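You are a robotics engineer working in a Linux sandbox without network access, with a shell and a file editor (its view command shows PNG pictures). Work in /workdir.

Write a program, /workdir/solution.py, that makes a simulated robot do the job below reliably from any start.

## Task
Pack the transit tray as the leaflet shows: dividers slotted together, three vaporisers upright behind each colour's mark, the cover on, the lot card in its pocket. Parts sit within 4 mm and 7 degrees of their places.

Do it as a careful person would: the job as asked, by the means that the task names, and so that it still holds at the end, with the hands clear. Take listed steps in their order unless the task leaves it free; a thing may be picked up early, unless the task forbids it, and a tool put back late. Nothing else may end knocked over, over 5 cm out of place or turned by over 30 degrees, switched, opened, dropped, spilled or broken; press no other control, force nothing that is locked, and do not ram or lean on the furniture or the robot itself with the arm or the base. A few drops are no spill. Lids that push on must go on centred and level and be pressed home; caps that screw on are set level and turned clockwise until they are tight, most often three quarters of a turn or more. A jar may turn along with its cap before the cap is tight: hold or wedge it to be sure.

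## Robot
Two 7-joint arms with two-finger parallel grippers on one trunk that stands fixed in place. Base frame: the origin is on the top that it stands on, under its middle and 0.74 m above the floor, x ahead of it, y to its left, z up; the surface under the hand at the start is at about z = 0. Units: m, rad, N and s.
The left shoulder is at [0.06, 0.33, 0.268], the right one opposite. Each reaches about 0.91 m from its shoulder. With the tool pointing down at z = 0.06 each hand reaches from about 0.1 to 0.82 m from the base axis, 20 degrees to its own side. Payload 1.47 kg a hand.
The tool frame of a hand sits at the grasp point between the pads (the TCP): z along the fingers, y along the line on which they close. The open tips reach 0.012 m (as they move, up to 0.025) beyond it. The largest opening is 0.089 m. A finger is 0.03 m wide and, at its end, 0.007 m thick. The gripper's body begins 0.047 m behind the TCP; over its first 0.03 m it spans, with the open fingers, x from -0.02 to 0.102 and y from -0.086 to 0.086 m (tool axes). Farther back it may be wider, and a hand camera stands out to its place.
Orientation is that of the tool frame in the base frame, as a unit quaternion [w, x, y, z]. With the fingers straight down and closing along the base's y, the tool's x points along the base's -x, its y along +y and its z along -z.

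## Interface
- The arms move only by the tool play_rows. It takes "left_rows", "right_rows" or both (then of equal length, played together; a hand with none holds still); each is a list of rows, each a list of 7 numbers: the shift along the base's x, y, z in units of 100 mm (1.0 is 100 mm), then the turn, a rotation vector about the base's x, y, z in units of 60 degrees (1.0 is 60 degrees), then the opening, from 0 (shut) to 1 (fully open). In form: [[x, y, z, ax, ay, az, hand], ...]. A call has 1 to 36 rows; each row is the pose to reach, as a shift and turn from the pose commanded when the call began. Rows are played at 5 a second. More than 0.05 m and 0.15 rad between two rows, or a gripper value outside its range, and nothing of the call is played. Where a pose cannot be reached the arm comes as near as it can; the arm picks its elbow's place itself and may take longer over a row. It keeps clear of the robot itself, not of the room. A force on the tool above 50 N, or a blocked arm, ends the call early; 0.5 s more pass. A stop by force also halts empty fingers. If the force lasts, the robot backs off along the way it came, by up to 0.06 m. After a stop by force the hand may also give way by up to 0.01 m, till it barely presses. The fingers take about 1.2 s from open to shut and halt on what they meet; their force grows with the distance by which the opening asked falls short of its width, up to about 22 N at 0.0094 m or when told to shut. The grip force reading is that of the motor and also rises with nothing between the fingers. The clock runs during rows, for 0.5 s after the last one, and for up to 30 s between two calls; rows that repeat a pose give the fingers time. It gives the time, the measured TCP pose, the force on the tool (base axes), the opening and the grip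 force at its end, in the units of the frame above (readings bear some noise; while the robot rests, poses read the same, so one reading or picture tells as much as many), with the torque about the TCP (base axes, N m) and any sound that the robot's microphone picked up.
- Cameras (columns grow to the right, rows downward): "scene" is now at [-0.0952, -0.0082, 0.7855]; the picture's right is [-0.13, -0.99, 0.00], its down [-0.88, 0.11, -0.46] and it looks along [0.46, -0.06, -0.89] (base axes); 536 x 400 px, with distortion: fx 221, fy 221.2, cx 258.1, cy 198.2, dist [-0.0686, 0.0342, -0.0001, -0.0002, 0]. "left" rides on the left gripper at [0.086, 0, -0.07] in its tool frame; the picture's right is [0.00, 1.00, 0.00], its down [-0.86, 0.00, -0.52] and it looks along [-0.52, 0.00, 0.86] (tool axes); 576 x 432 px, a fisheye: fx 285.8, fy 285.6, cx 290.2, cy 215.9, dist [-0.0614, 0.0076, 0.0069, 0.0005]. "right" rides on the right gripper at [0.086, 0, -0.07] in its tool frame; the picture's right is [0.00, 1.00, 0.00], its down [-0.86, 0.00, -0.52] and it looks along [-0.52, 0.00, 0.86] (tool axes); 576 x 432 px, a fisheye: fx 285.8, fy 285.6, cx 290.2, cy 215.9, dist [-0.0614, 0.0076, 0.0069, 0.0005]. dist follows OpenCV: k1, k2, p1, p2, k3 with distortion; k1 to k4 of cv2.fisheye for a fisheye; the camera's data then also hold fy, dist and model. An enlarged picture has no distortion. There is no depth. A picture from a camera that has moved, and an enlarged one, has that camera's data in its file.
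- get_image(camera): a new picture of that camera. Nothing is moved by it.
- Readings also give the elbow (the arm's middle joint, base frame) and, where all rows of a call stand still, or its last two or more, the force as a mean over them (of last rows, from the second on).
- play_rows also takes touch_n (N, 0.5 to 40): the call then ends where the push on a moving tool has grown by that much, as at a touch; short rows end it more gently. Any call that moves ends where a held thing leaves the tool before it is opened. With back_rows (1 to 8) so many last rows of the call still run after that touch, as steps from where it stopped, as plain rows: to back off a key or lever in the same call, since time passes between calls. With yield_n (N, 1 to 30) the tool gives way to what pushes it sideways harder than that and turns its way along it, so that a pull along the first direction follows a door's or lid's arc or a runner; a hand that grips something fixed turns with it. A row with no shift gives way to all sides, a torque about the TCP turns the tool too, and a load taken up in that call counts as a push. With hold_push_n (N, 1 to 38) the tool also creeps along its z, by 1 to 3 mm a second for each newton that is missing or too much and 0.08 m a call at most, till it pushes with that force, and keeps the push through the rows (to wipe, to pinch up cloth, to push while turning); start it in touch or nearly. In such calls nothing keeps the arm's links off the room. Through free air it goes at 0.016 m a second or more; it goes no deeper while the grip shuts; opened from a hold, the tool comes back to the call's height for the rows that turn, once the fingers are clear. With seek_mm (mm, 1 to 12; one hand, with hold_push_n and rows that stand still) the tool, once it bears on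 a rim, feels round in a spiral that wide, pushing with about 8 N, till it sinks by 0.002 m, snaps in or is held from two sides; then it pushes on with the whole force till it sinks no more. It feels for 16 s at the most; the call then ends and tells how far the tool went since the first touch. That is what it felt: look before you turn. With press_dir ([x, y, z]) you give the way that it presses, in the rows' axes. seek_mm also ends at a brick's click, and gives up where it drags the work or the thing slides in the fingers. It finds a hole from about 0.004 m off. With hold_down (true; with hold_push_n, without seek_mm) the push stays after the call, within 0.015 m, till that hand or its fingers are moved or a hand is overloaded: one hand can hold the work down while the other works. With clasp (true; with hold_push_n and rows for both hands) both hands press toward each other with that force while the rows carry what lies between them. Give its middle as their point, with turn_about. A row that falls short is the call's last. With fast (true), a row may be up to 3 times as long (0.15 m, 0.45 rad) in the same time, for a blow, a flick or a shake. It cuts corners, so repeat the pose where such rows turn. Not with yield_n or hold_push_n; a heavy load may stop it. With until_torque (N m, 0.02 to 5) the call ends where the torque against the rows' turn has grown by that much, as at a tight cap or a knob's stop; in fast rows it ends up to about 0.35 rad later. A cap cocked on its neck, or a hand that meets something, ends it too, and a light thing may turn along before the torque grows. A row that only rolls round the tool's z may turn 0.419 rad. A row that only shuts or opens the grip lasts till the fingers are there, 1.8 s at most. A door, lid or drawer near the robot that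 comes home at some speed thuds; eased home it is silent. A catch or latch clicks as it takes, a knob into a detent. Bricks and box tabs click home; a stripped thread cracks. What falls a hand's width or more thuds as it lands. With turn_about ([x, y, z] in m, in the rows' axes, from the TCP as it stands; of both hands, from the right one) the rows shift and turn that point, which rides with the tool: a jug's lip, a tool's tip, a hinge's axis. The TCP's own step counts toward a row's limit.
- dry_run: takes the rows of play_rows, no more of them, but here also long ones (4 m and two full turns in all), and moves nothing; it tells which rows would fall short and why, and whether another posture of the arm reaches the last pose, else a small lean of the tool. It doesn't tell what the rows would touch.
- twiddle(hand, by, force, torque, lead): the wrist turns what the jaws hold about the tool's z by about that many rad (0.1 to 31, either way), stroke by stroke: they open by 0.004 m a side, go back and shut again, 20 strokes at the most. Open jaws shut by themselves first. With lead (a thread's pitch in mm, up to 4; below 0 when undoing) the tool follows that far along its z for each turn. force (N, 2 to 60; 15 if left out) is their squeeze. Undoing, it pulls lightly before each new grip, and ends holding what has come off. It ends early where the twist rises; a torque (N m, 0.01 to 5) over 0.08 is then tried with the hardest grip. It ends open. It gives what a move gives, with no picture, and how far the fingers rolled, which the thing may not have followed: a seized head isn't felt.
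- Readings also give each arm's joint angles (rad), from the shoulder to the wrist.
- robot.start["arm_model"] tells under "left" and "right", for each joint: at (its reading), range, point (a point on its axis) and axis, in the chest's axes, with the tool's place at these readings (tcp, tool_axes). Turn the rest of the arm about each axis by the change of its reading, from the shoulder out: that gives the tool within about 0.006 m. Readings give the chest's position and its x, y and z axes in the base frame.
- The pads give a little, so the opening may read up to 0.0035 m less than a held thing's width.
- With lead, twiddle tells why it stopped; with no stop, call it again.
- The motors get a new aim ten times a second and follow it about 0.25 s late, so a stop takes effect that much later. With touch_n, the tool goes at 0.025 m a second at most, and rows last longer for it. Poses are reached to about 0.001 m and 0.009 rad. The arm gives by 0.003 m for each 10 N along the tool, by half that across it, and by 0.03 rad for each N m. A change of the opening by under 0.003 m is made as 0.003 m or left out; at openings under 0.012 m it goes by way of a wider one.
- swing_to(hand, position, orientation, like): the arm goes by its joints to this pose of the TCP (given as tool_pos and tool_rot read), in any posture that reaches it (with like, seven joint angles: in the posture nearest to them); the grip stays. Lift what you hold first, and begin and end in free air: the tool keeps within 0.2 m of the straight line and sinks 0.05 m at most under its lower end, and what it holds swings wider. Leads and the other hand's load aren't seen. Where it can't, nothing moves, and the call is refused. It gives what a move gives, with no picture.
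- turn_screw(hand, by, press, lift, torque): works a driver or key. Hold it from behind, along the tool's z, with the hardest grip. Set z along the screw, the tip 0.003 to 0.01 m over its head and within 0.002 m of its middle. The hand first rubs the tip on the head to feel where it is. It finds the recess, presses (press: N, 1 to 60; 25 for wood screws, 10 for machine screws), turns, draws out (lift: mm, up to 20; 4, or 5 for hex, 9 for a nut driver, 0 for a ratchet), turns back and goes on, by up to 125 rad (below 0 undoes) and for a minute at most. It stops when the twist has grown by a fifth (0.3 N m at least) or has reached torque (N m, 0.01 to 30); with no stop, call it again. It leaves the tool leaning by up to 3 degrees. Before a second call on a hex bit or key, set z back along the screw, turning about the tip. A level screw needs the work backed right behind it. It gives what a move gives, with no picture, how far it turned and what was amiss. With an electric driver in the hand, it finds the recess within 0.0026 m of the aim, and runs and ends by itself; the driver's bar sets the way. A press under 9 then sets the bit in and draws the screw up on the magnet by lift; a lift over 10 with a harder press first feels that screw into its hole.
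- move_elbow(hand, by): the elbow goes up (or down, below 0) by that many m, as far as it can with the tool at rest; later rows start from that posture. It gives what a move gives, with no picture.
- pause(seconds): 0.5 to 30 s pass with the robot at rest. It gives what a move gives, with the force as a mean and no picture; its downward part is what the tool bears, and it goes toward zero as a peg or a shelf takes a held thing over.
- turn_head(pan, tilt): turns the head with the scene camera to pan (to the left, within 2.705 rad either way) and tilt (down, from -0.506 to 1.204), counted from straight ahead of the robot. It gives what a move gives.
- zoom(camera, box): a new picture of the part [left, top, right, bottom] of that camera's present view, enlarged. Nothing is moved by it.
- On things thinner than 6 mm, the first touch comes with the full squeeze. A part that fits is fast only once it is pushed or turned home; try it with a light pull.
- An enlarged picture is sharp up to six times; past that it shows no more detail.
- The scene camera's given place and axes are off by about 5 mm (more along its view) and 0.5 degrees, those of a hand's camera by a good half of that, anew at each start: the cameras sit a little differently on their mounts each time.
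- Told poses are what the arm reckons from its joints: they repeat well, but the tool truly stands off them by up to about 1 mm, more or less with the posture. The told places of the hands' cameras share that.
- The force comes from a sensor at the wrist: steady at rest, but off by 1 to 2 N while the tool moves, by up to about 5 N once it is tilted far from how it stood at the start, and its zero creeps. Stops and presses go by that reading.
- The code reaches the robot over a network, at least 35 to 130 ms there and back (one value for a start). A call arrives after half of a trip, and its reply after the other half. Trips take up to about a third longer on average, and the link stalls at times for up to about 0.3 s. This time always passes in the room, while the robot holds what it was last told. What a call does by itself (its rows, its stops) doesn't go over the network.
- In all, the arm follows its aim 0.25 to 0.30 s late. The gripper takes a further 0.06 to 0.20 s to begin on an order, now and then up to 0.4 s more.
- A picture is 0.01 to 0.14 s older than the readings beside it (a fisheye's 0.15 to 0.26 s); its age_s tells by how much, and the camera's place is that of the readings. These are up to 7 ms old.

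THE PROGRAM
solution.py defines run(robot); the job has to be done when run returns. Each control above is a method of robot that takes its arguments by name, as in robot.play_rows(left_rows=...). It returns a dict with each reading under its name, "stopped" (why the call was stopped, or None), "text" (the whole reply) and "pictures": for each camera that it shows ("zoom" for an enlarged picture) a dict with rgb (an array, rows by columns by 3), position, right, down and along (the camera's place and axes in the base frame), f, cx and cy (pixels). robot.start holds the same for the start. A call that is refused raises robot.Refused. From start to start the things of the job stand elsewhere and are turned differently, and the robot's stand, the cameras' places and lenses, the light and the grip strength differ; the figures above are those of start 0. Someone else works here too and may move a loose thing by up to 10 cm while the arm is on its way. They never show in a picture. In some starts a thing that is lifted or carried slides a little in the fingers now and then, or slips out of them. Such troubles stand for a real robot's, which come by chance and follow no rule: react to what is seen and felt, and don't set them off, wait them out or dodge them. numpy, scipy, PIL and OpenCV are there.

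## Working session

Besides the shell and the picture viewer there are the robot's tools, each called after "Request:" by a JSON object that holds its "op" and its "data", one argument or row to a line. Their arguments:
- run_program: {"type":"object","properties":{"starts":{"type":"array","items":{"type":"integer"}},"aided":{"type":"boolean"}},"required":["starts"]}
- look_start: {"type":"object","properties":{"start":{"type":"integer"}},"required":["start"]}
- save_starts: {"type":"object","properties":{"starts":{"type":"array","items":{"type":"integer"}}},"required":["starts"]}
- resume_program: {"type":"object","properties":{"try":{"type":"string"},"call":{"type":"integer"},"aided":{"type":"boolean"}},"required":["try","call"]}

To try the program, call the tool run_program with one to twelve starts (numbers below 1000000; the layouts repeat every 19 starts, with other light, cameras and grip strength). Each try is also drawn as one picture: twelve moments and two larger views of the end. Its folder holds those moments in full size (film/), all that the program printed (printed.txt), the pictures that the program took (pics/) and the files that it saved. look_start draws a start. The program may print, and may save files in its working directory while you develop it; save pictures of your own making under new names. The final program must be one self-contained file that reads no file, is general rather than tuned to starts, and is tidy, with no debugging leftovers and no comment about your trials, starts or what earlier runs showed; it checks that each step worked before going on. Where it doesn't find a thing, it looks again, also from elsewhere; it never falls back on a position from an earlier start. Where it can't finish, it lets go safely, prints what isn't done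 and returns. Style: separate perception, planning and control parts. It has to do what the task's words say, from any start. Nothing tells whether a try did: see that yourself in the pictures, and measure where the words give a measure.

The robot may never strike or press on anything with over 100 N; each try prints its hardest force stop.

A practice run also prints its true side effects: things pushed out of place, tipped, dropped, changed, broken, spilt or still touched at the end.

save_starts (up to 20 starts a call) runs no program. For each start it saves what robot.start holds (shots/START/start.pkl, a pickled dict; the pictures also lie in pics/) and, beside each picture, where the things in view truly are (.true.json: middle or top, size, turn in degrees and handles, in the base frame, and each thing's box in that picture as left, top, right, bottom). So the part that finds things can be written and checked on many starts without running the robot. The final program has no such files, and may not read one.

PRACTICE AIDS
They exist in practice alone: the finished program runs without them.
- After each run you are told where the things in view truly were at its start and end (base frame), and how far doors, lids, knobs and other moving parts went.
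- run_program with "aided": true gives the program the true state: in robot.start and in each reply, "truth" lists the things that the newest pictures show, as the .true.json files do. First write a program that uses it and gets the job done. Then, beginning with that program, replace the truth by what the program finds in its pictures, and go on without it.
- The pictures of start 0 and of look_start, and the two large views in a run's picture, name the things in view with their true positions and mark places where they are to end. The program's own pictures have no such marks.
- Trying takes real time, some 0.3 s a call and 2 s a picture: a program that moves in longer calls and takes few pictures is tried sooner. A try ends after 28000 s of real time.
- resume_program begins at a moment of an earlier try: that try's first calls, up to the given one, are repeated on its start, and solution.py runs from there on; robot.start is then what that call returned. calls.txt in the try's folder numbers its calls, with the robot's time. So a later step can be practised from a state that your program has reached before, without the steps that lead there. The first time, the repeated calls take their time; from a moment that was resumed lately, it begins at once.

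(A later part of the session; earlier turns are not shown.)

View /workdir/v/m1.jpg

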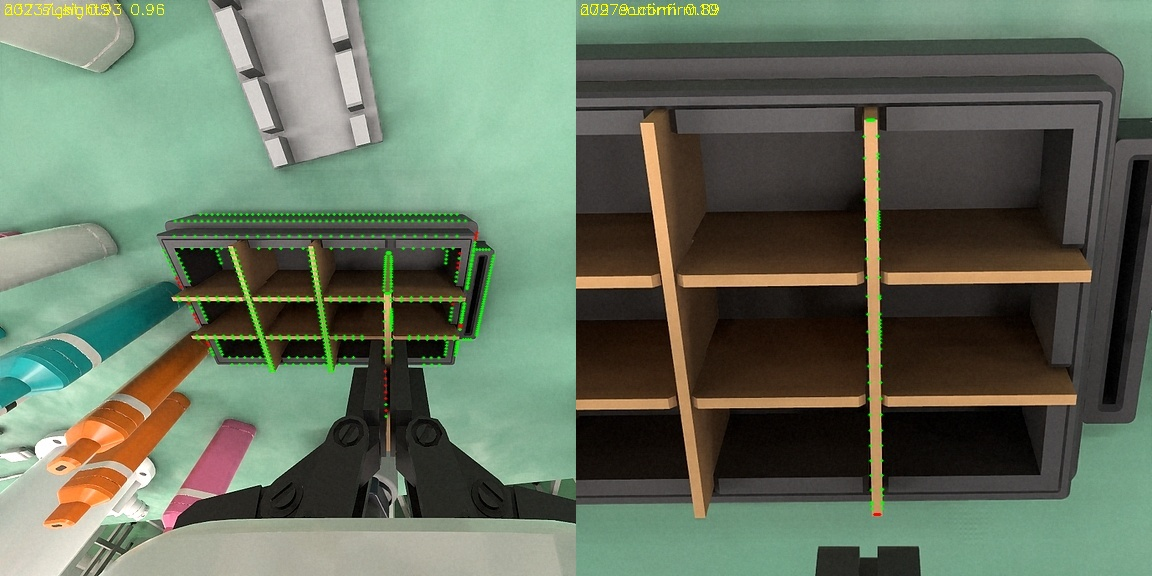

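```bash
cd /workdir && cat src/c_see.py
```

```text
# =============================================================================
# Perception: pictures
# =============================================================================

FAR = 5000.0


class Lens:
    """The projection of a picture: a fisheye, or a pinhole for enlarged ones."""

    def __init__(self, picture):
        self.size = np.array(picture["rgb"].shape[1::-1])
        self.focal = np.array([picture["f"], picture.get("fy", picture["f"])])
        self.centre = np.array([picture["cx"], picture["cy"]])
        self.bend = picture["dist"] if picture.get("model") == "fisheye" else None

    def radius(self, angle):
        return angle * np.polyval([*self.bend[::-1], 1.0], angle * angle)

    def project(self, points):
        """The pixels of points given in the camera's frame."""
        if self.bend is None:
            scale = 1.0 / np.maximum(points[..., 2], 1e-3)
        else:
            off_axis = np.maximum(np.hypot(points[..., 0], points[..., 1]), 1e-9)
            scale = self.radius(np.minimum(np.arctan2(off_axis, points[..., 2]), 1.4)) / off_axis
        return self.centre + self.focal * points[..., :2] * scale[..., None]

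    def rays(self, pixels):
        plane = (pixels - self.centre) / self.focal
        if self.bend is None:
            return np.c_[plane, np.ones(len(plane))]
        radius = np.maximum(np.linalg.norm(plane, axis=1), 1e-9)
        angles = np.linspace(0.0, 1.4, 200)
        angle = np.interp(radius, self.radius(angles), angles)
        return np.c_[plane * (np.sin(angle) / radius)[:, None], np.cos(angle)]

    def covers(self, pixels, margin):
        inside = ((pixels > margin) & (pixels < self.size - 1 - margin)).all(-1)
        if self.bend is not None:
            inside &= np.linalg.norm(pixels - self.centre, axis=-1) < self.size[0] / 2 - 6 - margin
        return inside


def sample(image, pixels):
    """An image's values at an array of pixels with two leading axes."""
    return cv2.remap(image, pixels.astype(np.float32), None, cv2.INTER_LINEAR,
                     borderMode=cv2.BORDER_REPLICATE)


def bench_colour(rgb):
    """The colour of the green bench top in a wide picture, as a white reference."""
    pixels = rgb[:280:3, 60:-60:3].reshape(-1, 3).astype(float) + 1
    red, green, blue = np.log(pixels).T
    bench = (abs(green - red - 0.42) < 0.24) & (abs(green - blue - 0.11) < 0.13) & (pixels[:, 1] > 45)
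    return np.median(pixels[bench], axis=0) if bench.sum() > 500 else np.array([85.0, 125.0, 112.0])


class View:
    """A picture of a hand camera, with the pose of the tool that carries it."""

    def __init__(self, picture, tool, opening, mount, bench):
        self.rgb, self.lens = picture["rgb"], Lens(picture)
        self.tool, self.camera = tool, tool @ mount
        self.eye = self.camera[:3, 3]
        self.hand = [b.at(tool) for b in hand_blocks(opening)]
        self.bench = bench
        self.smooth = cv2.GaussianBlur(16 * np.sqrt(self.rgb.astype(np.float32)), (0, 0), 0.8)
        self.colours, self.edges = {}, {}

    def project(self, points):
        return self.lens.project(moved(inverse(self.camera), points))

    def colour(self, name):
        """For each pixel, how well it matches a named colour (0 to 1)."""
        if not self.colours:
            soft = cv2.GaussianBlur(self.rgb.astype(np.float32), (0, 0), 0.7)
            self.colours = {key: np.uint8(255 * share) for key, share in colour_classes(soft, self.bench).items()}
        return self.colours[name] / np.float32(255)

    def shows(self, point):
        point = np.reshape(point, (1, 3))
        return self.lens.covers(self.project(point), 12)[0] and not hidden(point, self.eye, self.hand)[0]

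    def depth(self, boxes):
        """For each pixel, the distance to the first of some blocks or FAR; 0 outside the lens."""
        width, height = self.lens.size
        pixels = np.stack(np.meshgrid(np.arange(1.5, width, 4), np.arange(1.5, height, 4)), -1)
        rays = self.lens.rays(pixels.reshape(-1, 2))
        ahead = moved(self.camera, rays / np.linalg.norm(rays, axis=1, keepdims=True))
        depth = np.where(self.lens.covers(pixels.reshape(-1, 2), 1), FAR, 0.0)
        for box in boxes:
            depth = np.minimum(depth, box.entry(self.eye, ahead))
        return cv2.resize(np.float32(depth.reshape(pixels.shape[:2])), (width, height),
                          interpolation=cv2.INTER_NEAREST)

    def clear(self):
        """For each pixel, 1 where it shows the room and 0 where it shows the hand."""
        return cv2.erode(np.float32(self.depth(self.hand) == FAR), np.ones((9, 9)))


def colour_classes(rgb, bench):
    tone = np.log((rgb + 8) / (bench + 8)).astype(np.float32)
    light, red, blue = tone[..., 1], tone[..., 0] - tone[..., 1], tone[..., 2] - tone[..., 1]
    grey = ramp(np.hypot(red - 0.34, blue - 0.12), 0.24, 0.12)
    return {"pink": ramp(red, 0.48, 0.7) * ramp(blue, 0.14, 0.27),
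            "orange": ramp(red, 0.62, 0.8) * ramp(blue, -0.15, -0.35),
            "teal": ramp(red, -0.15, -0.45) * ramp(blue, 0.45, 0.3) * ramp(blue, -0.15, -0.02),
            "white": grey * ramp(light, -0.35, -0.02),
            "dark": grey * ramp(light, -0.35, -0.6),
            "blue": ramp(blue, 0.33, 0.52) * ramp(red, 0.4, 0.25),
            "misty": ramp(np.hypot(red - 0.17, blue - 0.16), 0.15, 0.08),
            "brown": ramp(abs(red - 0.57), 0.3, 0.18) * ramp(blue, 0.05, -0.06),
            "yellow": ramp(abs(red - 0.38), 0.3, 0.18) * ramp(blue, -0.15, -0.35)}


# =============================================================================
# Perception: finding things roughly, by colour
# =============================================================================

CELL = 2.5
NEARBY = 560.0      # how far from the tray its parts are sought


class Plan:
    """Maps from above of where several views agree on a colour at a height."""

    def __init__(self, views, centre=(320.0, -50.0), reach=(330.0, 680.0)):
        self.views = [(view, view.clear()) for view in views]
        self.x, self.y = (np.arange(c - r, c + r, CELL) for c, r in zip(centre, reach))
        self.lookups = {}

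    def grid(self, z):
        return np.stack(np.meshgrid(self.x, self.y, [z], indexing="ij"), -1)[:, :, 0]

    def lookup(self, z):
        if z not in self.lookups:
            self.lookups = dict(list(self.lookups.items())[-3:])
            grid = self.grid(z)
            self.lookups[z] = []
            for view, clear in self.views:
                pixels = view.project(grid).astype(np.float32)
                steep = (view.eye[2] - z) / np.linalg.norm(view.eye - grid, axis=-1)
                weight = (sample(clear, pixels) * steep ** 6).astype(np.float32)
                self.lookups[z].append((view, pixels, weight))
        return self.lookups[z]

    def layer(self, colour, heights):
        total = 0.0
        for z in heights:
            looks = self.lookup(z)
            seen = sum(sample(view.colour(colour), pixels) * weight for view, pixels, weight in looks)
            total = total + seen / (sum(weight for _, _, weight in looks) + 0.01)
        return total / len(heights)

    def match(self, stencils, yaws, count=1, apart=30.0):
        """The best places for stencils, as (score, pose).

        Each stencil is a layer, a weight and a test that tells which points of
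        the thing's own frame it covers; the last item is its reach.
        """
        best = np.full((len(self.x), len(self.y)), -9.0, np.float32)
        best_yaw = np.zeros_like(best)
        for yaw in yaws:
            score = 0.0
            for layer, weight, covers, reach in stencils:
                steps = np.arange(-int(reach / CELL), int(reach / CELL) + 1) * CELL
                dx, dy = np.meshgrid(steps, steps, indexing="ij")
                kernel = covers(dx * np.cos(yaw) + dy * np.sin(yaw),
                                dy * np.cos(yaw) - dx * np.sin(yaw)).astype(np.float32)
                score = score + cv2.filter2D(layer, -1, kernel * (weight / kernel.sum()),
                                             borderType=cv2.BORDER_CONSTANT)
            best_yaw[score > best] = yaw
            best = np.maximum(best, score)
        found = []
        for _ in range(count):
            i, j = np.unravel_index(best.argmax(), best.shape)
            found.append((float(best[i, j]), on_table(self.x[i], self.y[j], best_yaw[i, j])))
            best[np.hypot(*np.meshgrid(self.x - self.x[i], self.y - self.y[j], indexing="ij")) < apart] = -9
        return found


def slab(a, b, x0=0.0, y0=0.0):
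    """A stencil's test for a rectangle with half sides a and b."""
    return lambda x, y: ramp(abs(x - x0), a + 1.5, a - 1.5) * ramp(abs(y - y0), b + 1.5, b - 1.5)


def border(a, b, width):
    """A stencil's test for a strip round such a rectangle."""
    return lambda x, y: slab(a + width, b + width)(x, y) - slab(a, b)(x, y)


def spot_tray(plan):
    dark = plan.layer("dark", (8.0, 20.0))
    outline = lambda x, y: border(83, 41, 12)(x, y) + slab(6, 35, 103)(x, y)
    around = lambda x, y: border(100, 58, 10)(x, y) * (1 - slab(10, 40, 105)(x, y))
    return plan.match([(dark, 1.0, outline, 120), (dark, -0.8, around, 132)],
                      np.radians(np.arange(0, 360, 4)))[0]


def find_tray(plan, known, covered):
    """The tray's pose, which goes by the handle once the cover is on, and stays as known while it is hidden."""
    score, tray = spot_cover(plan, LEDGE) if covered else spot_tray(plan)
    if known is None:
        return tray
    if covered and abs(wrap(heading(tray) - heading(known))) > np.pi / 2:
        tray = tray @ turn(z=np.pi)
    return tray if score > 0.4 and 12.0 < distance(tray, known) < 200.0 else known


def spot_racks(plan, first, tray):
    """Likely poses of the rack, in the frame of its first slot, when it holds the parts from first on."""
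    slots = list(enumerate(RACK_ORDER))[first:]
    middle = RACK_PITCH * (first + 5) / 2
    spots = plan.grid(30.0).reshape(-1, 3)
    outside = (TRAY_BLOCK.at(tray).gap(spots) > 8) & (np.linalg.norm(spots - tray[:3, 3], axis=1) < NEARBY)
    outside = outside.reshape(len(plan.x), -1).astype(np.float32)
    brown = plan.layer("brown", (36.0, 46.0)) * outside
    yellow = plan.layer("yellow", (36.0, 46.0, 54.0)) * outside
    card = slab(30, 2.5, 0, 5 * RACK_PITCH - middle)
    stencils = [(yellow, 0.4 if first < 5 else 1.0, card, 75)]
    if first < 5:
        strips = [slab(kind.half[0], 2.5, 0, k * RACK_PITCH - middle) for k, kind in slots[:-1]]
        ends = [slab(6, 4, side * (kind.half[0] + 10), k * RACK_PITCH - middle)
                for k, kind in slots[:-1] for side in (-1, 1)]
        stencils += [(brown, 1.0, lambda x, y: sum(s(x, y) for s in strips), 110),
                     (brown, -0.6, lambda x, y: sum(s(x, y) for s in ends), 125)]
    else:
        stencils += [(yellow, -1.0, border(33, 8, 8), 48),
                     (plan.layer("dark", (8.0,)), 0.3, slab(22, 55, 0, -62), 122)]
    return [pose @ shift(y=-middle) for _, pose in plan.match(stencils, np.radians(np.arange(0, 360, 4)), 3)]


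def spot_cover(plan, z=0.0):
    blue, misty = plan.layer("blue", (z + 100.0, z + 116.0)), plan.layer("misty", (z + 95.0,))
    return plan.match([(blue, 1.0, slab(27, 7), 32), (blue, -1.0, border(33, 13, 10), 50),
                       (misty, 0.3, border(80, 38, 12), 108), (misty, -0.2, border(100, 58, 10), 132)],
                      np.radians(np.arange(0, 180, 4)))[0]


def spot_vaporisers(plan, colour, count):
    body = plan.layer(colour, (62.0, 84.0, 93.0))
    top = plan.layer(colour, (104.0,))
    return plan.match([(body, 0.7, slab(17, 10), 24), (top, 0.3, slab(11, 5), 16),
                       (body, -0.7, border(22, 15, 7), 40)],
                      np.radians(np.arange(0, 180, 10)), count)


# =============================================================================
# Perception: placing things exactly, by their edges
# =============================================================================

Fit = namedtuple("Fit", "pose quality")


def edge_maps(view, blur):
    """How clearly each pixel lies on an edge, for eight directions of its normal."""
    blur = round(max(blur, 0.6), 1)
    if blur not in view.edges:
        dx, dy = (cv2.Sobel(view.smooth, -1, *order, scale=0.25) for order in ((1, 0), (0, 1)))
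        xx, xy, yy = (dx * dx).sum(2), (dx * dy).sum(2), (dy * dy).sum(2)
        maps = []
        for angle in np.arange(8) * np.pi / 8:
            c, s = np.cos(angle), np.sin(angle)
            across = c * c * xx + 2 * c * s * xy + s * s * yy
            strength = np.sqrt(np.maximum(across - 2 * (xx + yy - across), 0))
            maps.append(np.uint8(255 * cv2.GaussianBlur(np.tanh(strength / 14), (0, 0), blur)))
        view.edges = {blur: np.array(maps)}
    return view.edges[blur]


def visible_edges(view, shape, to_camera, clutter):
    """A shape's edge points that a view shows, with their pixels, normals and scale."""
    points, tangents = shape.seen_from(inverse(to_camera)[:3, 3])
    seen = moved(to_camera, points)
    pixels = view.lens.project(seen)
    keep = view.lens.covers(pixels, 4) & (seen[:, 2] > 20)
    keep &= ~hidden(moved(view.camera, seen), view.eye, clutter)
    points, tangents, pixels, seen = points[keep], tangents[keep], pixels[keep], seen[keep]
    along = view.lens.project(moved(to_camera, points + 0.1 * tangents)) - pixels
    along /= np.linalg.norm(along, axis=1, keepdims=True) + 1e-12
    scale = view.lens.focal[0] / np.linalg.norm(seen, axis=1)
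    return points, pixels, np.c_[-along[:, 1], along[:, 0]], scale


def edge_scores(view, shape, poses, offsets, clutter, step):
    """How well a shape's edges match a view for each pose and each offset (base axes)."""
    back = inverse(view.camera)
    scores, maps = np.zeros((len(poses), len(offsets))), None
    for k, pose in enumerate(poses):
        points, _, normals, scale = visible_edges(view, shape, back @ pose, view.hand + clutter)
        if len(points) < 10:
            continue
        if maps is None:
            maps = edge_maps(view, 0.45 * step * np.median(scale))
        some = slice(None, None, 1 + len(points) // 260)
        bins = np.rint(np.arctan2(normals[some, 1], normals[some, 0]) * 8 / np.pi).astype(int) % 8
        pixels = view.lens.project(moved(back @ pose, points[some]) + (offsets @ back[:3, :3].T)[:, None])
        u, v = np.moveaxis(np.rint(np.clip(pixels, 0, view.lens.size - 1)).astype(int), -1, 0)
        scores[k] = (maps[bins, v, u] * view.lens.covers(pixels, 1)).mean(1) / 255
    return scores


def scan(view, shape, poses, offsets, clutter, step):
    """The best of some poses, each tried at all offsets."""
    scores = edge_scores(view, shape, poses, np.array(offsets, float), clutter, step)
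    best, offset = np.unravel_index(scores.argmax(), scores.shape)
    return shift(*offsets[offset]) @ poses[best]


def vouch(views, kind, poses):
    """The best of some rough poses of a part, and how well the three nearest views bear it out."""
    middle = moved(poses[0], (0, 0, 0.9 * kind.height))
    near = sorted((view for view in views if view.shows(middle)),
                  key=lambda view: np.linalg.norm(view.eye - middle))[:3]
    if len(near) < 2:
        return Fit(poses[0], 0.0)
    offsets = np.array(list(itertools.product(around(8.8, 1.25), around(8.8, 1.25), [0.0])))
    scores = np.array([edge_scores(view, kind.shape, poses, offsets, [], 0.0) for view in near])
    best = scores.max(2).sum(0).argmax()
    return Fit(shift(*offsets[scores[:, best].argmax(1)].mean(0)) @ poses[best], scores[:, best].max(1).mean())


def nearest_edges(view, pixels, normals, reach):
    """Each pixel's offset along its normal to the clearest edge within reach, or NaN."""
    steps = np.arange(-np.ceil(reach) - 1, np.ceil(reach) + 1.1, 0.5)
    line = pixels[:, None] + steps[None, :, None] * normals[:, None]
    along = np.c_[-normals[:, 1], normals[:, 0]][:, None]
    profile = sum(sample(view.smooth, line + k * along) for k in (-2, -1, 0, 1, 2)) / 5
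    slope, steps = np.linalg.norm(profile[:, 3:] - profile[:, :-3], axis=2), steps[1:-2] + 0.25
    inner = slope[:, 1:-1]
    peak = (inner >= slope[:, :-2]) & (inner > slope[:, 2:]) & (inner > 1.6)
    merit = peak * np.sqrt(inner) * np.exp(-(steps[1:-1] / reach) ** 2)
    rows, at = np.arange(len(pixels)), merit.argmax(1) + 1
    before, top, after = (slope[rows, at + k] for k in (-1, 0, 1))
    offset = steps[at] + 0.25 * (before - after) / np.minimum(before - 2 * top + after, -1e-6)
    return np.where(merit.max(1) > 0, offset, np.nan), top


def settle(views, shape, to_camera, spread, clutter, start=0.0, first=()):
    """Adjusts parameters till a shape's edges lie on those of the pictures.

    to_camera(parameters, view) is the shape's pose in a view's camera frame
    and spread the size that each parameter is expected to have; first lists
    wider reaches to begin with. Returns the parameters and, for each view,
    the share of edge points that agree.
    """
    spread = np.array(spread, float)
    values = start / spread
    for reach in (*first, 2.0, 1.4, 1.0, 0.7, 0.6):
        matches = []
        for view in views:
            points, pixels, normals, scale = visible_edges(
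                view, shape, to_camera(values * spread, view), view.hand + clutter)
            if len(points) < 10:
                return values * spread, [0.0] * len(views)
            offset, slope = nearest_edges(view, pixels, normals, max(1.8, reach * np.median(scale)))
            hit = np.isfinite(offset)
            matches.append((view, points[hit], (pixels + offset[:, None] * normals)[hit], normals[hit],
                            scale[hit], np.tanh(slope[hit] / 8), len(points)))

        def misses(trial):
            return [((view.lens.project(moved(to_camera(trial * spread, view), points)) - target)
                     * normals).sum(1) / scale for view, points, target, normals, scale, _, _ in matches]

        miss = np.concatenate(misses(values))
        slopes = np.column_stack([(np.concatenate(misses(values + 0.01 * unit)) - miss) / 0.01
                                  for unit in np.eye(len(values))])
        clarity = np.concatenate([match[5] for match in matches])
        change = np.zeros(len(values))
        for _ in range(6):
            weight = clarity / (1 + ((miss + slopes @ change) / (0.35 * reach)) ** 2) / 0.8 ** 2
            change = -np.linalg.solve(slopes.T * weight @ slopes + np.eye(len(values)),
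                                      slopes.T * weight @ miss + values)
        values += change
    return values * spread, [((abs(miss) < np.maximum(0.35, 0.7 / match[4])) * match[5]).sum() / match[6]
                             for miss, match in zip(misses(values), matches)]


def fit_standing(view, shape, guess, clutter=(), reach=10.0, swing=0.1, swing_step=0.025, lift=0.0):
    """The pose of a thing that stands level, within reach, swing and lift of a guess."""
    clutter, step = list(clutter), max(1.0, reach / 14)
    scanned = scan(view, shape, [guess @ turn(z=yaw) for yaw in around(swing, swing_step)],
                   list(itertools.product(around(reach, step), around(reach, step), around(lift, 3.0))),
                   clutter, step)

    def refine(start):
        values, (quality,) = settle([view], shape, lambda p, v: inverse(v.camera) @ start @ on_table(*p),
                                    (5.0, 5.0, 0.1, lift + 1e-3), clutter)
        return Fit(start @ on_table(*values), quality)

    as_guessed, elsewhere = refine(guess), refine(scanned)
    return elsewhere if elsewhere.quality > as_guessed.quality + 0.02 else as_guessed


def fit_mount(views, poses, shape, clutter, known=None):
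    """A camera's mount and the pose of a thing on the bench, from views at several turns of the hand.

    poses tells where the thing seems to stand in each view by itself, and
    known where the other camera has found it.
    """
    doubt = (9.0, 9.0, 0.1) if known is None else (1.0, 1.0, 0.005)
    spread = np.array([*doubt, 3, 3, 6, 0.005, 0.005, 0.005])
    points = shape.points[::20]
    first = shift(z=-poses[0][2, 3]) @ poses[0] if known is None else known

    def to_camera(p, view):
        return inverse(view.tool @ CAMERA_MOUNT @ nudge(p[3:])) @ first @ on_table(*p[:3])

    def misses(p):
        return np.concatenate([p / spread] + [
            (view.lens.project(moved(to_camera(p, view), points)) - view.project(moved(pose, points))).ravel() / 6
            for view, pose in zip(views, poses)])

    start = least_squares(misses, np.zeros(9), x_scale=spread).x
    values, quality = settle(views, shape, to_camera, spread, clutter, start)
    return CAMERA_MOUNT @ nudge(values[3:]), Fit(first @ on_table(*values[:3]), min(quality))


def fit_held(view, kind, hold, bumped):
    """The pose, in the tool frame, of a part between the fingers.

    A slide or a pivot between the pads, which is likely after a bump, shows
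    on a vaporiser but not on a plate seen edge on.
    """
    pads = shift(z=FINGERTIP - 6.0)

    def refine(slip, spread):
        def pose(p):
            return pads @ slip @ nudge(p) @ inverse(pads) @ hold

        values, (quality,) = settle([view], kind.shape, lambda p, v: inverse(v.camera) @ v.tool @ pose(p), spread, [])
        return Fit(pose(values), quality)

    firm = refine(np.eye(4), (0.7, 1.0, 0.2, 0.003, 0.002, 0.006))
    if kind is not VAPORISER or firm.quality > 0.82 and not bumped:
        return firm
    slipped = max((refine(shift(z=slide) @ turn(y=pivot), (1.2, 1.2, 1.2, 0.008, 0.025, 0.015))
                   for slide in (0.0, 3.0, 6.0) for pivot in around(0.13, 0.025)), key=lambda fit: fit.quality)
    return slipped if slipped.quality > firm.quality + (0.02 if bumped else 0.11) else firm


def colour_shares(view, points):
    """How much of each vaporiser colour a view shows at some points."""
    pixels = view.project(points)[None]
    return np.array([sample(view.colour(name), pixels).mean() for name in COLOURS])


def tint(views, pose):
    """The colour that some views show on the top of a standing vaporiser."""
    spots = block(8, 3, (88, 104)).at(pose).lattice(3)
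    shares = [colour_shares(view, spots) * view.shows(spots.mean(0)) for view in views]
    return COLOURS[np.sum(shares, axis=0).argmax()]


def find_vaporisers(views, plan, colour, tray, count):
    """Up to so many upright vaporisers of a colour that stand outside the tray, the surest first."""
    fits = []
    for rank, (score, pose) in enumerate(spot_vaporisers(plan, colour, 90)):
        if score < 0.05 or (rank >= 8 and sum(fit.quality > 0.66 for fit in fits) >= count):
            break
        if distance(pose, tray) < NEARBY and TRAY_BLOCK.at(tray).gap(pose[None, :3, 3])[0] > 5:
            fit = vouch(views, VAPORISER, [on_table(*pose[:2, 3], yaw) for yaw in around(1.5, 0.21)])
            if fit.quality > 0.6 and tint(views, fit.pose) == colour:
                fits.append(fit)
    return sorted(fits, key=lambda fit: -fit.quality)[:count]


def find_plates(views, plan, first, tray, known):
    """The rack's pose, and which of its slots from first on hold their part."""
    def qualities(rack):
        return np.array([vouch(views, kind, [slot(rack, k) @ turn(z=yaw) for yaw in (0.0, -0.04, 0.04)]).quality
                         for k, kind in list(enumerate(RACK_ORDER))[first:]])

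    choices = [(rack, qualities(rack), 0.0) for rack in spot_racks(plan, first, tray)]
    if known is not None:
        choices = [choice for choice in choices if choice[1].mean() > 0.55] + [(known, qualities(known), 0.08)]
    rack, quality, _ = max(choices, key=lambda choice: choice[1].mean() + choice[2])
    return rack, first + np.flatnonzero(quality > 0.42)


def read_marks(view, tray):
    """The colours of the four marks from -x to +x, and the clearness of the worst."""
    shares = [colour_shares(view, block((x - 11, x + 11), (-54.3, -54.3), (8.5, 15.5)).at(tray).lattice(5))
              for x in PITCH_X * (np.arange(4) - 1.5)]
    order = max(itertools.permutations(range(4)),
                key=lambda order: sum(shares[k][c] for k, c in enumerate(order)))
    return [COLOURS[c] for c in order], sorted(shares[k][c] for k, c in enumerate(order))[1]
```

```bash
cd /workdir && cat src/c_stray.py; sed -n 1,155p src/d_plan.py
```

```text
# =============================================================================
# Perception: parts that have fallen and lie anyhow
# =============================================================================

Setting = namedtuple("Setting", "known alike")      # blocks: of all known things, of those of one colour


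def paint(kind, colour):
    """The name of a part's colour."""
    return colour if kind is VAPORISER else {CARD.name: "yellow", COVER.name: "blue"}.get(kind.name, "brown")


def passes_for(colour, sought):
    return colour == sought or (sought == "brown" and colour in ("orange", "yellow"))


def painted_points(kind):
    """Points that fill the coloured bulk of a part."""
    x, y = kind.half
    if kind is VAPORISER:
        across = [(-x + 2, 0), (x - 2, 0), (-8, -y + 2), (8, -y + 2), (-8, y - 2), (8, y - 2)]
        points = [(*spot, z) for spot in across for z in (2, 9, 20, 32, 44, 56, 66, 82, 88)]
        points += [(u, 0, z) for u in (-8, 8) for z in (99, 103, 107)]
    elif kind is COVER:
        points = block(24, 6, (101, 117)).lattice(4)
    else:
        points = [(u, 0, z) for u in np.linspace(1.5 - x, x - 1.5, 14) for z in (1.5, kind.height - 1.5)]
        points += [(u, 0, z) for u in (1.5 - x, -0.7 * x, 0.15 * x, 0.7 * x, x - 1.5)
                   for z in np.linspace(7, kind.height - 7, 6)]
    return np.array(points, float)


class Hull:
    """For each cell of a region, how well the views that reach it agree on a part's colour (-1 to 1).

    Known blocks hide what lies behind them, and those that are alike in
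    colour account for the pixels that they cover. Each coloured pixel is
    widened to slack pixels, so that thin things don't fall between the cells.
    """

    def __init__(self, views, kind, colour, setting, region, cell, slack=1):
        self.low, self.cell, self.eyes = region.low, cell, np.array([view.eye for view in views])
        self.kind, self.centre = kind, painted_points(kind).mean(0)
        self.points = painted_points(kind) - self.centre
        xs, ys, zs = (np.arange(a, b, cell) for a, b in zip(region.low, region.high))
        votes, weights = np.zeros((2, len(zs), len(xs), len(ys)), np.float32)
        for view in views:
            depth = view.depth(view.hand + setting.known)
            evidence = 2 * cv2.dilate(view.colour(paint(kind, colour)), np.ones((slack, slack))) - 1
            evidence[(view.depth(setting.alike) < FAR) & (evidence > 0)] = 0.0
            for k, z in enumerate(zs):
                grid = np.stack(np.meshgrid(xs, ys, [z], indexing="ij"), -1)[:, :, 0]
                pixels, span = view.project(grid), np.linalg.norm(grid - view.eye, axis=-1)
                weight = (span < sample(depth, pixels) + 2) * view.lens.covers(pixels, 2) * (250.0 / span) ** 3
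                votes[k] += weight * sample(evidence, pixels)
                weights[k] += weight
        self.values = np.moveaxis(votes / (weights + 0.06), 0, -1)

    def blobs(self, count):
        """The middles of patches of the colour that are about as large as a part."""
        filled = ramp(self.values, 0.25, 0.55)
        thickness = np.minimum(filled.sum(2), 8.0) / 3
        near, wide = (cv2.GaussianBlur(thickness, (0, 0), size / self.cell, borderType=cv2.BORDER_REPLICATE)
                      for size in (14.0, 45.0))
        mass, cells = near - 1.3 * wide, np.moveaxis(np.indices(near.shape), 0, -1)
        for _ in range(count):
            if mass.max() < 0.06:
                break
            peak = np.unravel_index(mass.argmax(), mass.shape)
            apart = np.linalg.norm(cells - peak, axis=-1) * self.cell
            yield self.low + self.cell * np.r_[peak, filled[apart < 25].sum(0).argmax()]
            mass[apart < 60] = 0.0

    def fill(self, turns, centres):
        """How well the part fills the colour at these turns and places, the better the more of it shows."""
        spots = turns @ self.points.T + centres[..., None]
        cells = np.moveaxis((spots - self.low[:, None]) / self.cell, -2, 0)
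        inside = map_coordinates(self.values, cells, order=1, cval=-1.0) - ramp(spots[..., 2, :], 0.0, -4.0)
        sights = self.eyes - centres.reshape(-1, 3).mean(0)
        spans, faces = np.linalg.norm(sights, axis=1), 1.0 / (np.ptp(self.points, axis=0) + 3.0)
        shown = np.average(abs(sights / spans[:, None] @ turns) @ faces, -1, spans ** -3) / faces.max()
        return inside.mean(-1) * shown ** 0.3

    def score(self, pose):
        return float(self.fill(pose[None, :3, :3], moved(pose, [self.centre]))[0])

    def lay(self, near, walkers=40):
        """Distinct poses near a point at which the part fills the colour best, the best first."""
        dice, each = np.random.default_rng(0), np.arange(walkers)
        turns, centres = np.tile(np.eye(3), (walkers, 1, 1)), near + dice.normal(size=(walkers, 3)) * (14, 14, 8)
        for stride in np.r_[3.0, 1.0, np.geomspace(0.6, 0.015, 22)]:
            steps = dice.normal(size=(walkers, 100, 6)) * stride * np.linspace(0, 1, 100)[:, None]
            spins = Rotation.from_rotvec(steps[..., 3:].reshape(-1, 3)).as_matrix().reshape(walkers, -1, 3, 3)
            tried = spins @ turns[:, None], centres[:, None] + steps[..., :3] * min(40.0, 20.0 / stride)
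            merit = self.fill(*tried)
            turns, centres = (value[each, merit.argmax(1)] for value in tried)
        kept = []
        for k in np.argsort(-merit.max(1)):
            if all(np.linalg.norm(centres[k] - centres[j]) > 8 or abs((turns[k] * turns[j]).sum(0)).min() < 0.96
                   for j in kept):
                kept.append(k)
        return [shift(*centres[k]) @ turn(*Rotation.from_matrix(turns[k]).as_rotvec()) @ shift(*-self.centre)
                for k in kept]


def spot_strays(views, kind, colour, setting, tray):
    """Rough poses at which a fallen part may lie, on the bench or on the tray's load, the likeliest first."""
    x, y = tray[:2, 3]
    found, poses = [], []
    for region, count in ((block((0, 640), (y - 400, y + 520), (0, 150)), 14),
                          (block((x - 130, x + 130), (y - 150, y + 150), (110, 240)), 1)):
        hull = Hull(views, kind, colour, setting, region, 4.0, 3)
        found += [Fit(pose, hull.score(pose)) for pose in (hull.lay(blob, 16)[0] for blob in hull.blobs(count))]
    for pose, score in sorted(found, key=lambda fit: 0.2 * ramp(distance(fit.pose, tray), 250.0, 600.0) - fit.quality):
        if score > 0.2 and all(np.linalg.norm(middle_of(kind, pose) - middle_of(kind, other)) > 20 for other in poses):
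            poses.append(pose)
    return poses


def turned_over(kind, pose, *rotation):
    """The pose of a part that is turned about its middle."""
    return pose @ shift(z=kind.height / 2) @ turn(*rotation) @ shift(z=-kind.height / 2)


def fit_lying(views, kind, guess, clutter):
    """The pose of a part in any attitude, by its edges."""
    def pose(p):
        return turned_over(kind, guess @ shift(*p[:3]), *p[3:])

    views = [view for view in views
             if len(visible_edges(view, kind.shape, inverse(view.camera) @ guess, view.hand + clutter)[0]) >= 25]
    if len(views) < 2:
        return Fit(guess, 0.0)
    values, qualities = settle(views, kind.shape, lambda p, v: inverse(v.camera) @ pose(p),
                               (4.0, 4.0, 4.0, 0.12, 0.12, 0.12), clutter, first=(5.0, 4.0, 3.0))
    return Fit(pose(values), np.mean(qualities))


def lettering(views, card):
    """The contrast that the views show where a card's lettering should be; both of its faces bear it."""
    contrast = 0.0
    for view, side in itertools.product(views, (-1, 1)):
        spots = block(22, 0, (27, 45)).at(card @ shift(y=side * CARD.half[1])).lattice(12)
        shown = spots[~hidden(spots, view.eye, view.hand)]
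        if side * moved(inverse(card), view.eye)[1] > 25.0 and len(shown) > len(spots) / 2:
            light = np.log(sample(view.smooth, view.project(shown)[None])[..., 1])
            contrast = max(contrast, np.percentile(light, 80) - np.percentile(light, 15))
    return contrast


def locate(views, kind, colour, guess, setting, in_hand=False):
    """The exact pose of a part near a rough one, from close views."""
    points = painted_points(kind)
    centre, reach = moved(guess, points.mean(0)), np.ptp(points, axis=0).max() / 2 + 35
    region = Box(np.eye(4), np.maximum(centre - reach, (-FAR, -FAR, -2.5)), centre + reach)
    hull = Hull(views, kind, colour, setting, region, 2.5)
    starts = [guess] + hull.lay(centre)[:5]
    if kind is COVER:
        handle = moved(starts[1], hull.centre) - hull.centre
        starts = [on_table(*handle[:2], heading(starts[1]) + yaw, handle[2]) for yaw in around(0.1, 0.05)]
    elif kind is not CARD:
        starts += [turned_over(kind, start, np.pi) for start in starts]
    if in_hand:         # it can't have turned end over end
        starts = [start for start in starts if start[:3, 2] @ guess[:3, 2] > 0.5]
    fits = [fit_lying(views, kind, start, setting.known) for start in starts]
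    pose, quality = max(fits, key=lambda fit: fit.quality * (hull.score(fit.pose) + 0.1))
    ways = [pose] + [turned_over(kind, pose, *np.pi * axis) for axis in np.eye(3)[0 if kind is CARD else 2:]]
    ways.sort(key=lambda way: np.linalg.norm(rotation_between(way, guess)))
    pose = max(ways, key=lambda way: round(lettering(views, way), 2)) if kind is CARD and not in_hand else ways[0]
    return Fit(pose, quality * ramp(hull.score(pose), 0.0, 0.25))


def at_rest(kind, pose):
    """A part's pose with a side flat on the bench, if it's nearly so."""
    axis = abs(pose[2, :3]).argmax()
    up, middle = pose[:3, axis] * np.sign(pose[2, axis]), middle_of(kind, pose)
    flat = (shift(*middle[:2], (*kind.half, kind.height / 2)[axis]) @ turn(*np.cross(up, (0, 0, 1)))
            @ shift(*-middle) @ pose)
    corners = bulk(kind)[0].lattice()
    return flat if abs(moved(flat, corners) - moved(pose, corners)).max() < 3.0 else pose


# =============================================================================
# Planning: what is where, and what is to go where
# =============================================================================

CARD_LEAN = np.radians(14.0)    # keeps the hand off the cover while the card goes in


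@dataclass(eq=False)
class Part:
    """A part that still stands outside the tray."""
    kind: Kind
    pose: np.ndarray
    colour: str = ""
    slot: int = None            # in the rack
    stray: bool = False         # it has fallen, or stands anyhow

    def blocks(self, margin=0.0):
        return [b.at(self.pose) for b in bulk(self.kind, margin)]

    def ways_round(self):
        """All parts fit either way round; a card from the rack is put in with its front outwards."""
        return (0.0,) if self.kind is CARD and not self.stray else (0.0, np.pi)


@dataclass(eq=False)
class Place:
    """A part's place in the frame of the tray.

    The part is let go at the pose release. On its way there it meets a guide
    at each of the heights above that pose that guides lists.
    """
    kind: Kind
    seat: np.ndarray
    release: np.ndarray
    guides: tuple
    colour: str = ""
    tried: bool = False         # a part has been brought to it
    filled: bool = False

    def __str__(self):
        return f"{self.colour} {self.kind.name}".strip()

    def takes(self, part):
        return part.kind is self.kind and part.colour == self.colour

    def holds(self, tray, part):
        """Whether a part sits here already."""
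        seats = [tray @ self.seat @ turn(z=yaw) for yaw in part.ways_round()]
        return self.takes(part) and any(
            distance(seat, part.pose) < 3.0 and np.linalg.norm(rotation_between(seat, part.pose)) < 0.09
            for seat in seats)


def packing_list(marks):
    """All places, in the order of the leaflet."""
    crest = FLOOR + LONG.height
    places = []
    for side in (1, -1):
        seat = shift(0, side * PITCH_Y / 2, FLOOR)
        places.append(Place(LONG, seat, seat, (RIM - FLOOR,)))
    for k in (0, -1, 1):
        seat = on_table(k * PITCH_X, 0, np.pi / 2, FLOOR)
        short_by = SHORT.height - SHORT.grip_z + 2.0    # the fingers don't fit between the long ones
        places.append(Place(SHORT, seat, seat @ shift(z=short_by),
                            (crest - FLOOR - short_by, RIM - FLOOR - short_by, 23.0 - short_by)))
    for k, colour in enumerate(marks):
        for row in (0, 1, -1):
            seat = shift((k - 1.5) * PITCH_X, row * PITCH_Y, FLOOR)
            places.append(Place(VAPORISER, seat, seat, (crest - FLOOR, RIM - FLOOR), colour))
    seat = shift(z=LEDGE)
    places.append(Place(COVER, seat, seat, (RIM - LEDGE,)))
    upright = turn(z=np.pi / 2)
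    places.append(Place(CARD, shift(POCKET_X, 0, FLOOR) @ upright,
                        shift(POCKET_X - 0.7, 0, 16.0) @ turn(y=CARD_LEAN) @ upright, (POCKET_TOP - 16.0,)))
    return places


class Scene:
    """The tray, its places and the parts that are still outside it."""

    def __init__(self):
        self.tray = self.rack = None
        self.boards = []
        self.places = []
        self.loose = []
        self.doubted = []       # poses at which a closer look did not bear a part out
        self.fumbled = []       # poses of the tool at which a grasp went wrong

    def furnish(self, rack):
        """Notes the rack, and the boards that stand behind it."""
        self.rack, self.boards = rack, [b.at(shift(*moved(rack, (0, RACK_END, 0)))) for b in BOARDS]

    def doubts(self, pose):
        return sum(distance(pose, other) < 12.0 for other in self.doubted)

    def candidates(self, place):
        """The standing parts that may go to a place next; the rack is emptied from its front."""
        parts = [part for part in self.loose if place.takes(part) and not part.stray]
        return parts if place.kind is VAPORISER else parts[:1]

    def standing(self):
        return [part for part in self.loose if part.kind is VAPORISER and not part.stray]

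    def unfilled(self):
        return [place for place in self.places if not place.filled]

    def due(self):
        """The next place of each colour in the present step of the leaflet."""
        step = [place for place in self.unfilled() if place.kind is self.unfilled()[0].kind]
        return [place for k, place in enumerate(step) if not any(map(place.takes, step[:k]))]

    def lacking(self):
        """The open places for which no part is known."""
        places = self.unfilled()
        return [place for k, place in enumerate(places)
                if sum(map(place.takes, places[k:])) > sum(map(place.takes, self.loose))]

    def packed(self, *kinds):
        return [place for place in self.places if place.filled and (place.kind in kinds or not kinds)]

    def landmarks(self, kind, pose):
        """The shape by which to find the tray under a held part, and the blocks that hide some of it."""
        if kind is COVER:
            return LOAD, [bulk(COVER, 1.0)[1].at(pose)]
        held = [b.at(pose) for b in bulk(kind, 0.7)]
        if kind is CARD:
            return COVERED, held
        dividers = [(place.kind, place.seat) for place in self.packed(LONG, SHORT)]
        return tray_shape(dividers), self.blocks(margin=1.5) + held

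    def parts(self, but=None):
        """All parts but one, whether loose or packed; the card's pocket is left to the tray."""
        packed = [Part(place.kind, self.tray @ place.seat, place.colour)
                  for place in self.packed(LONG, SHORT, VAPORISER) if place is not but]
        return [part for part in self.loose if part is not but] + packed

    def blocks(self, but=None, margin=0.0):
        return [b for part in self.parts(but) for b in part.blocks(margin)]

    def fixtures(self):
        """Blocks for the tray, the cover on it, the rack and the boards."""
        cover = [b.at(place.seat) for place in self.packed(COVER) for b in bulk(COVER)]
        return [b.at(self.tray) for b in TRAY.solids + cover] + [b.at(self.rack) for b in RACK_BLOCKS] + self.boards

    def setting(self, kind, colour):
        """What is known to stand round a part that is sought."""
        alike = [part for part in self.parts() if passes_for(paint(part.kind, part.colour), paint(kind, colour))]
        return Setting(self.blocks(margin=1.5) + self.fixtures() + pillar_blocks(),
                       [b for part in alike for b in part.blocks(3.0)] + self.boards + pillar_blocks(25.0))


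# =============================================================================
# Planning: the arms' reach, grasps and paths
# =============================================================================
```

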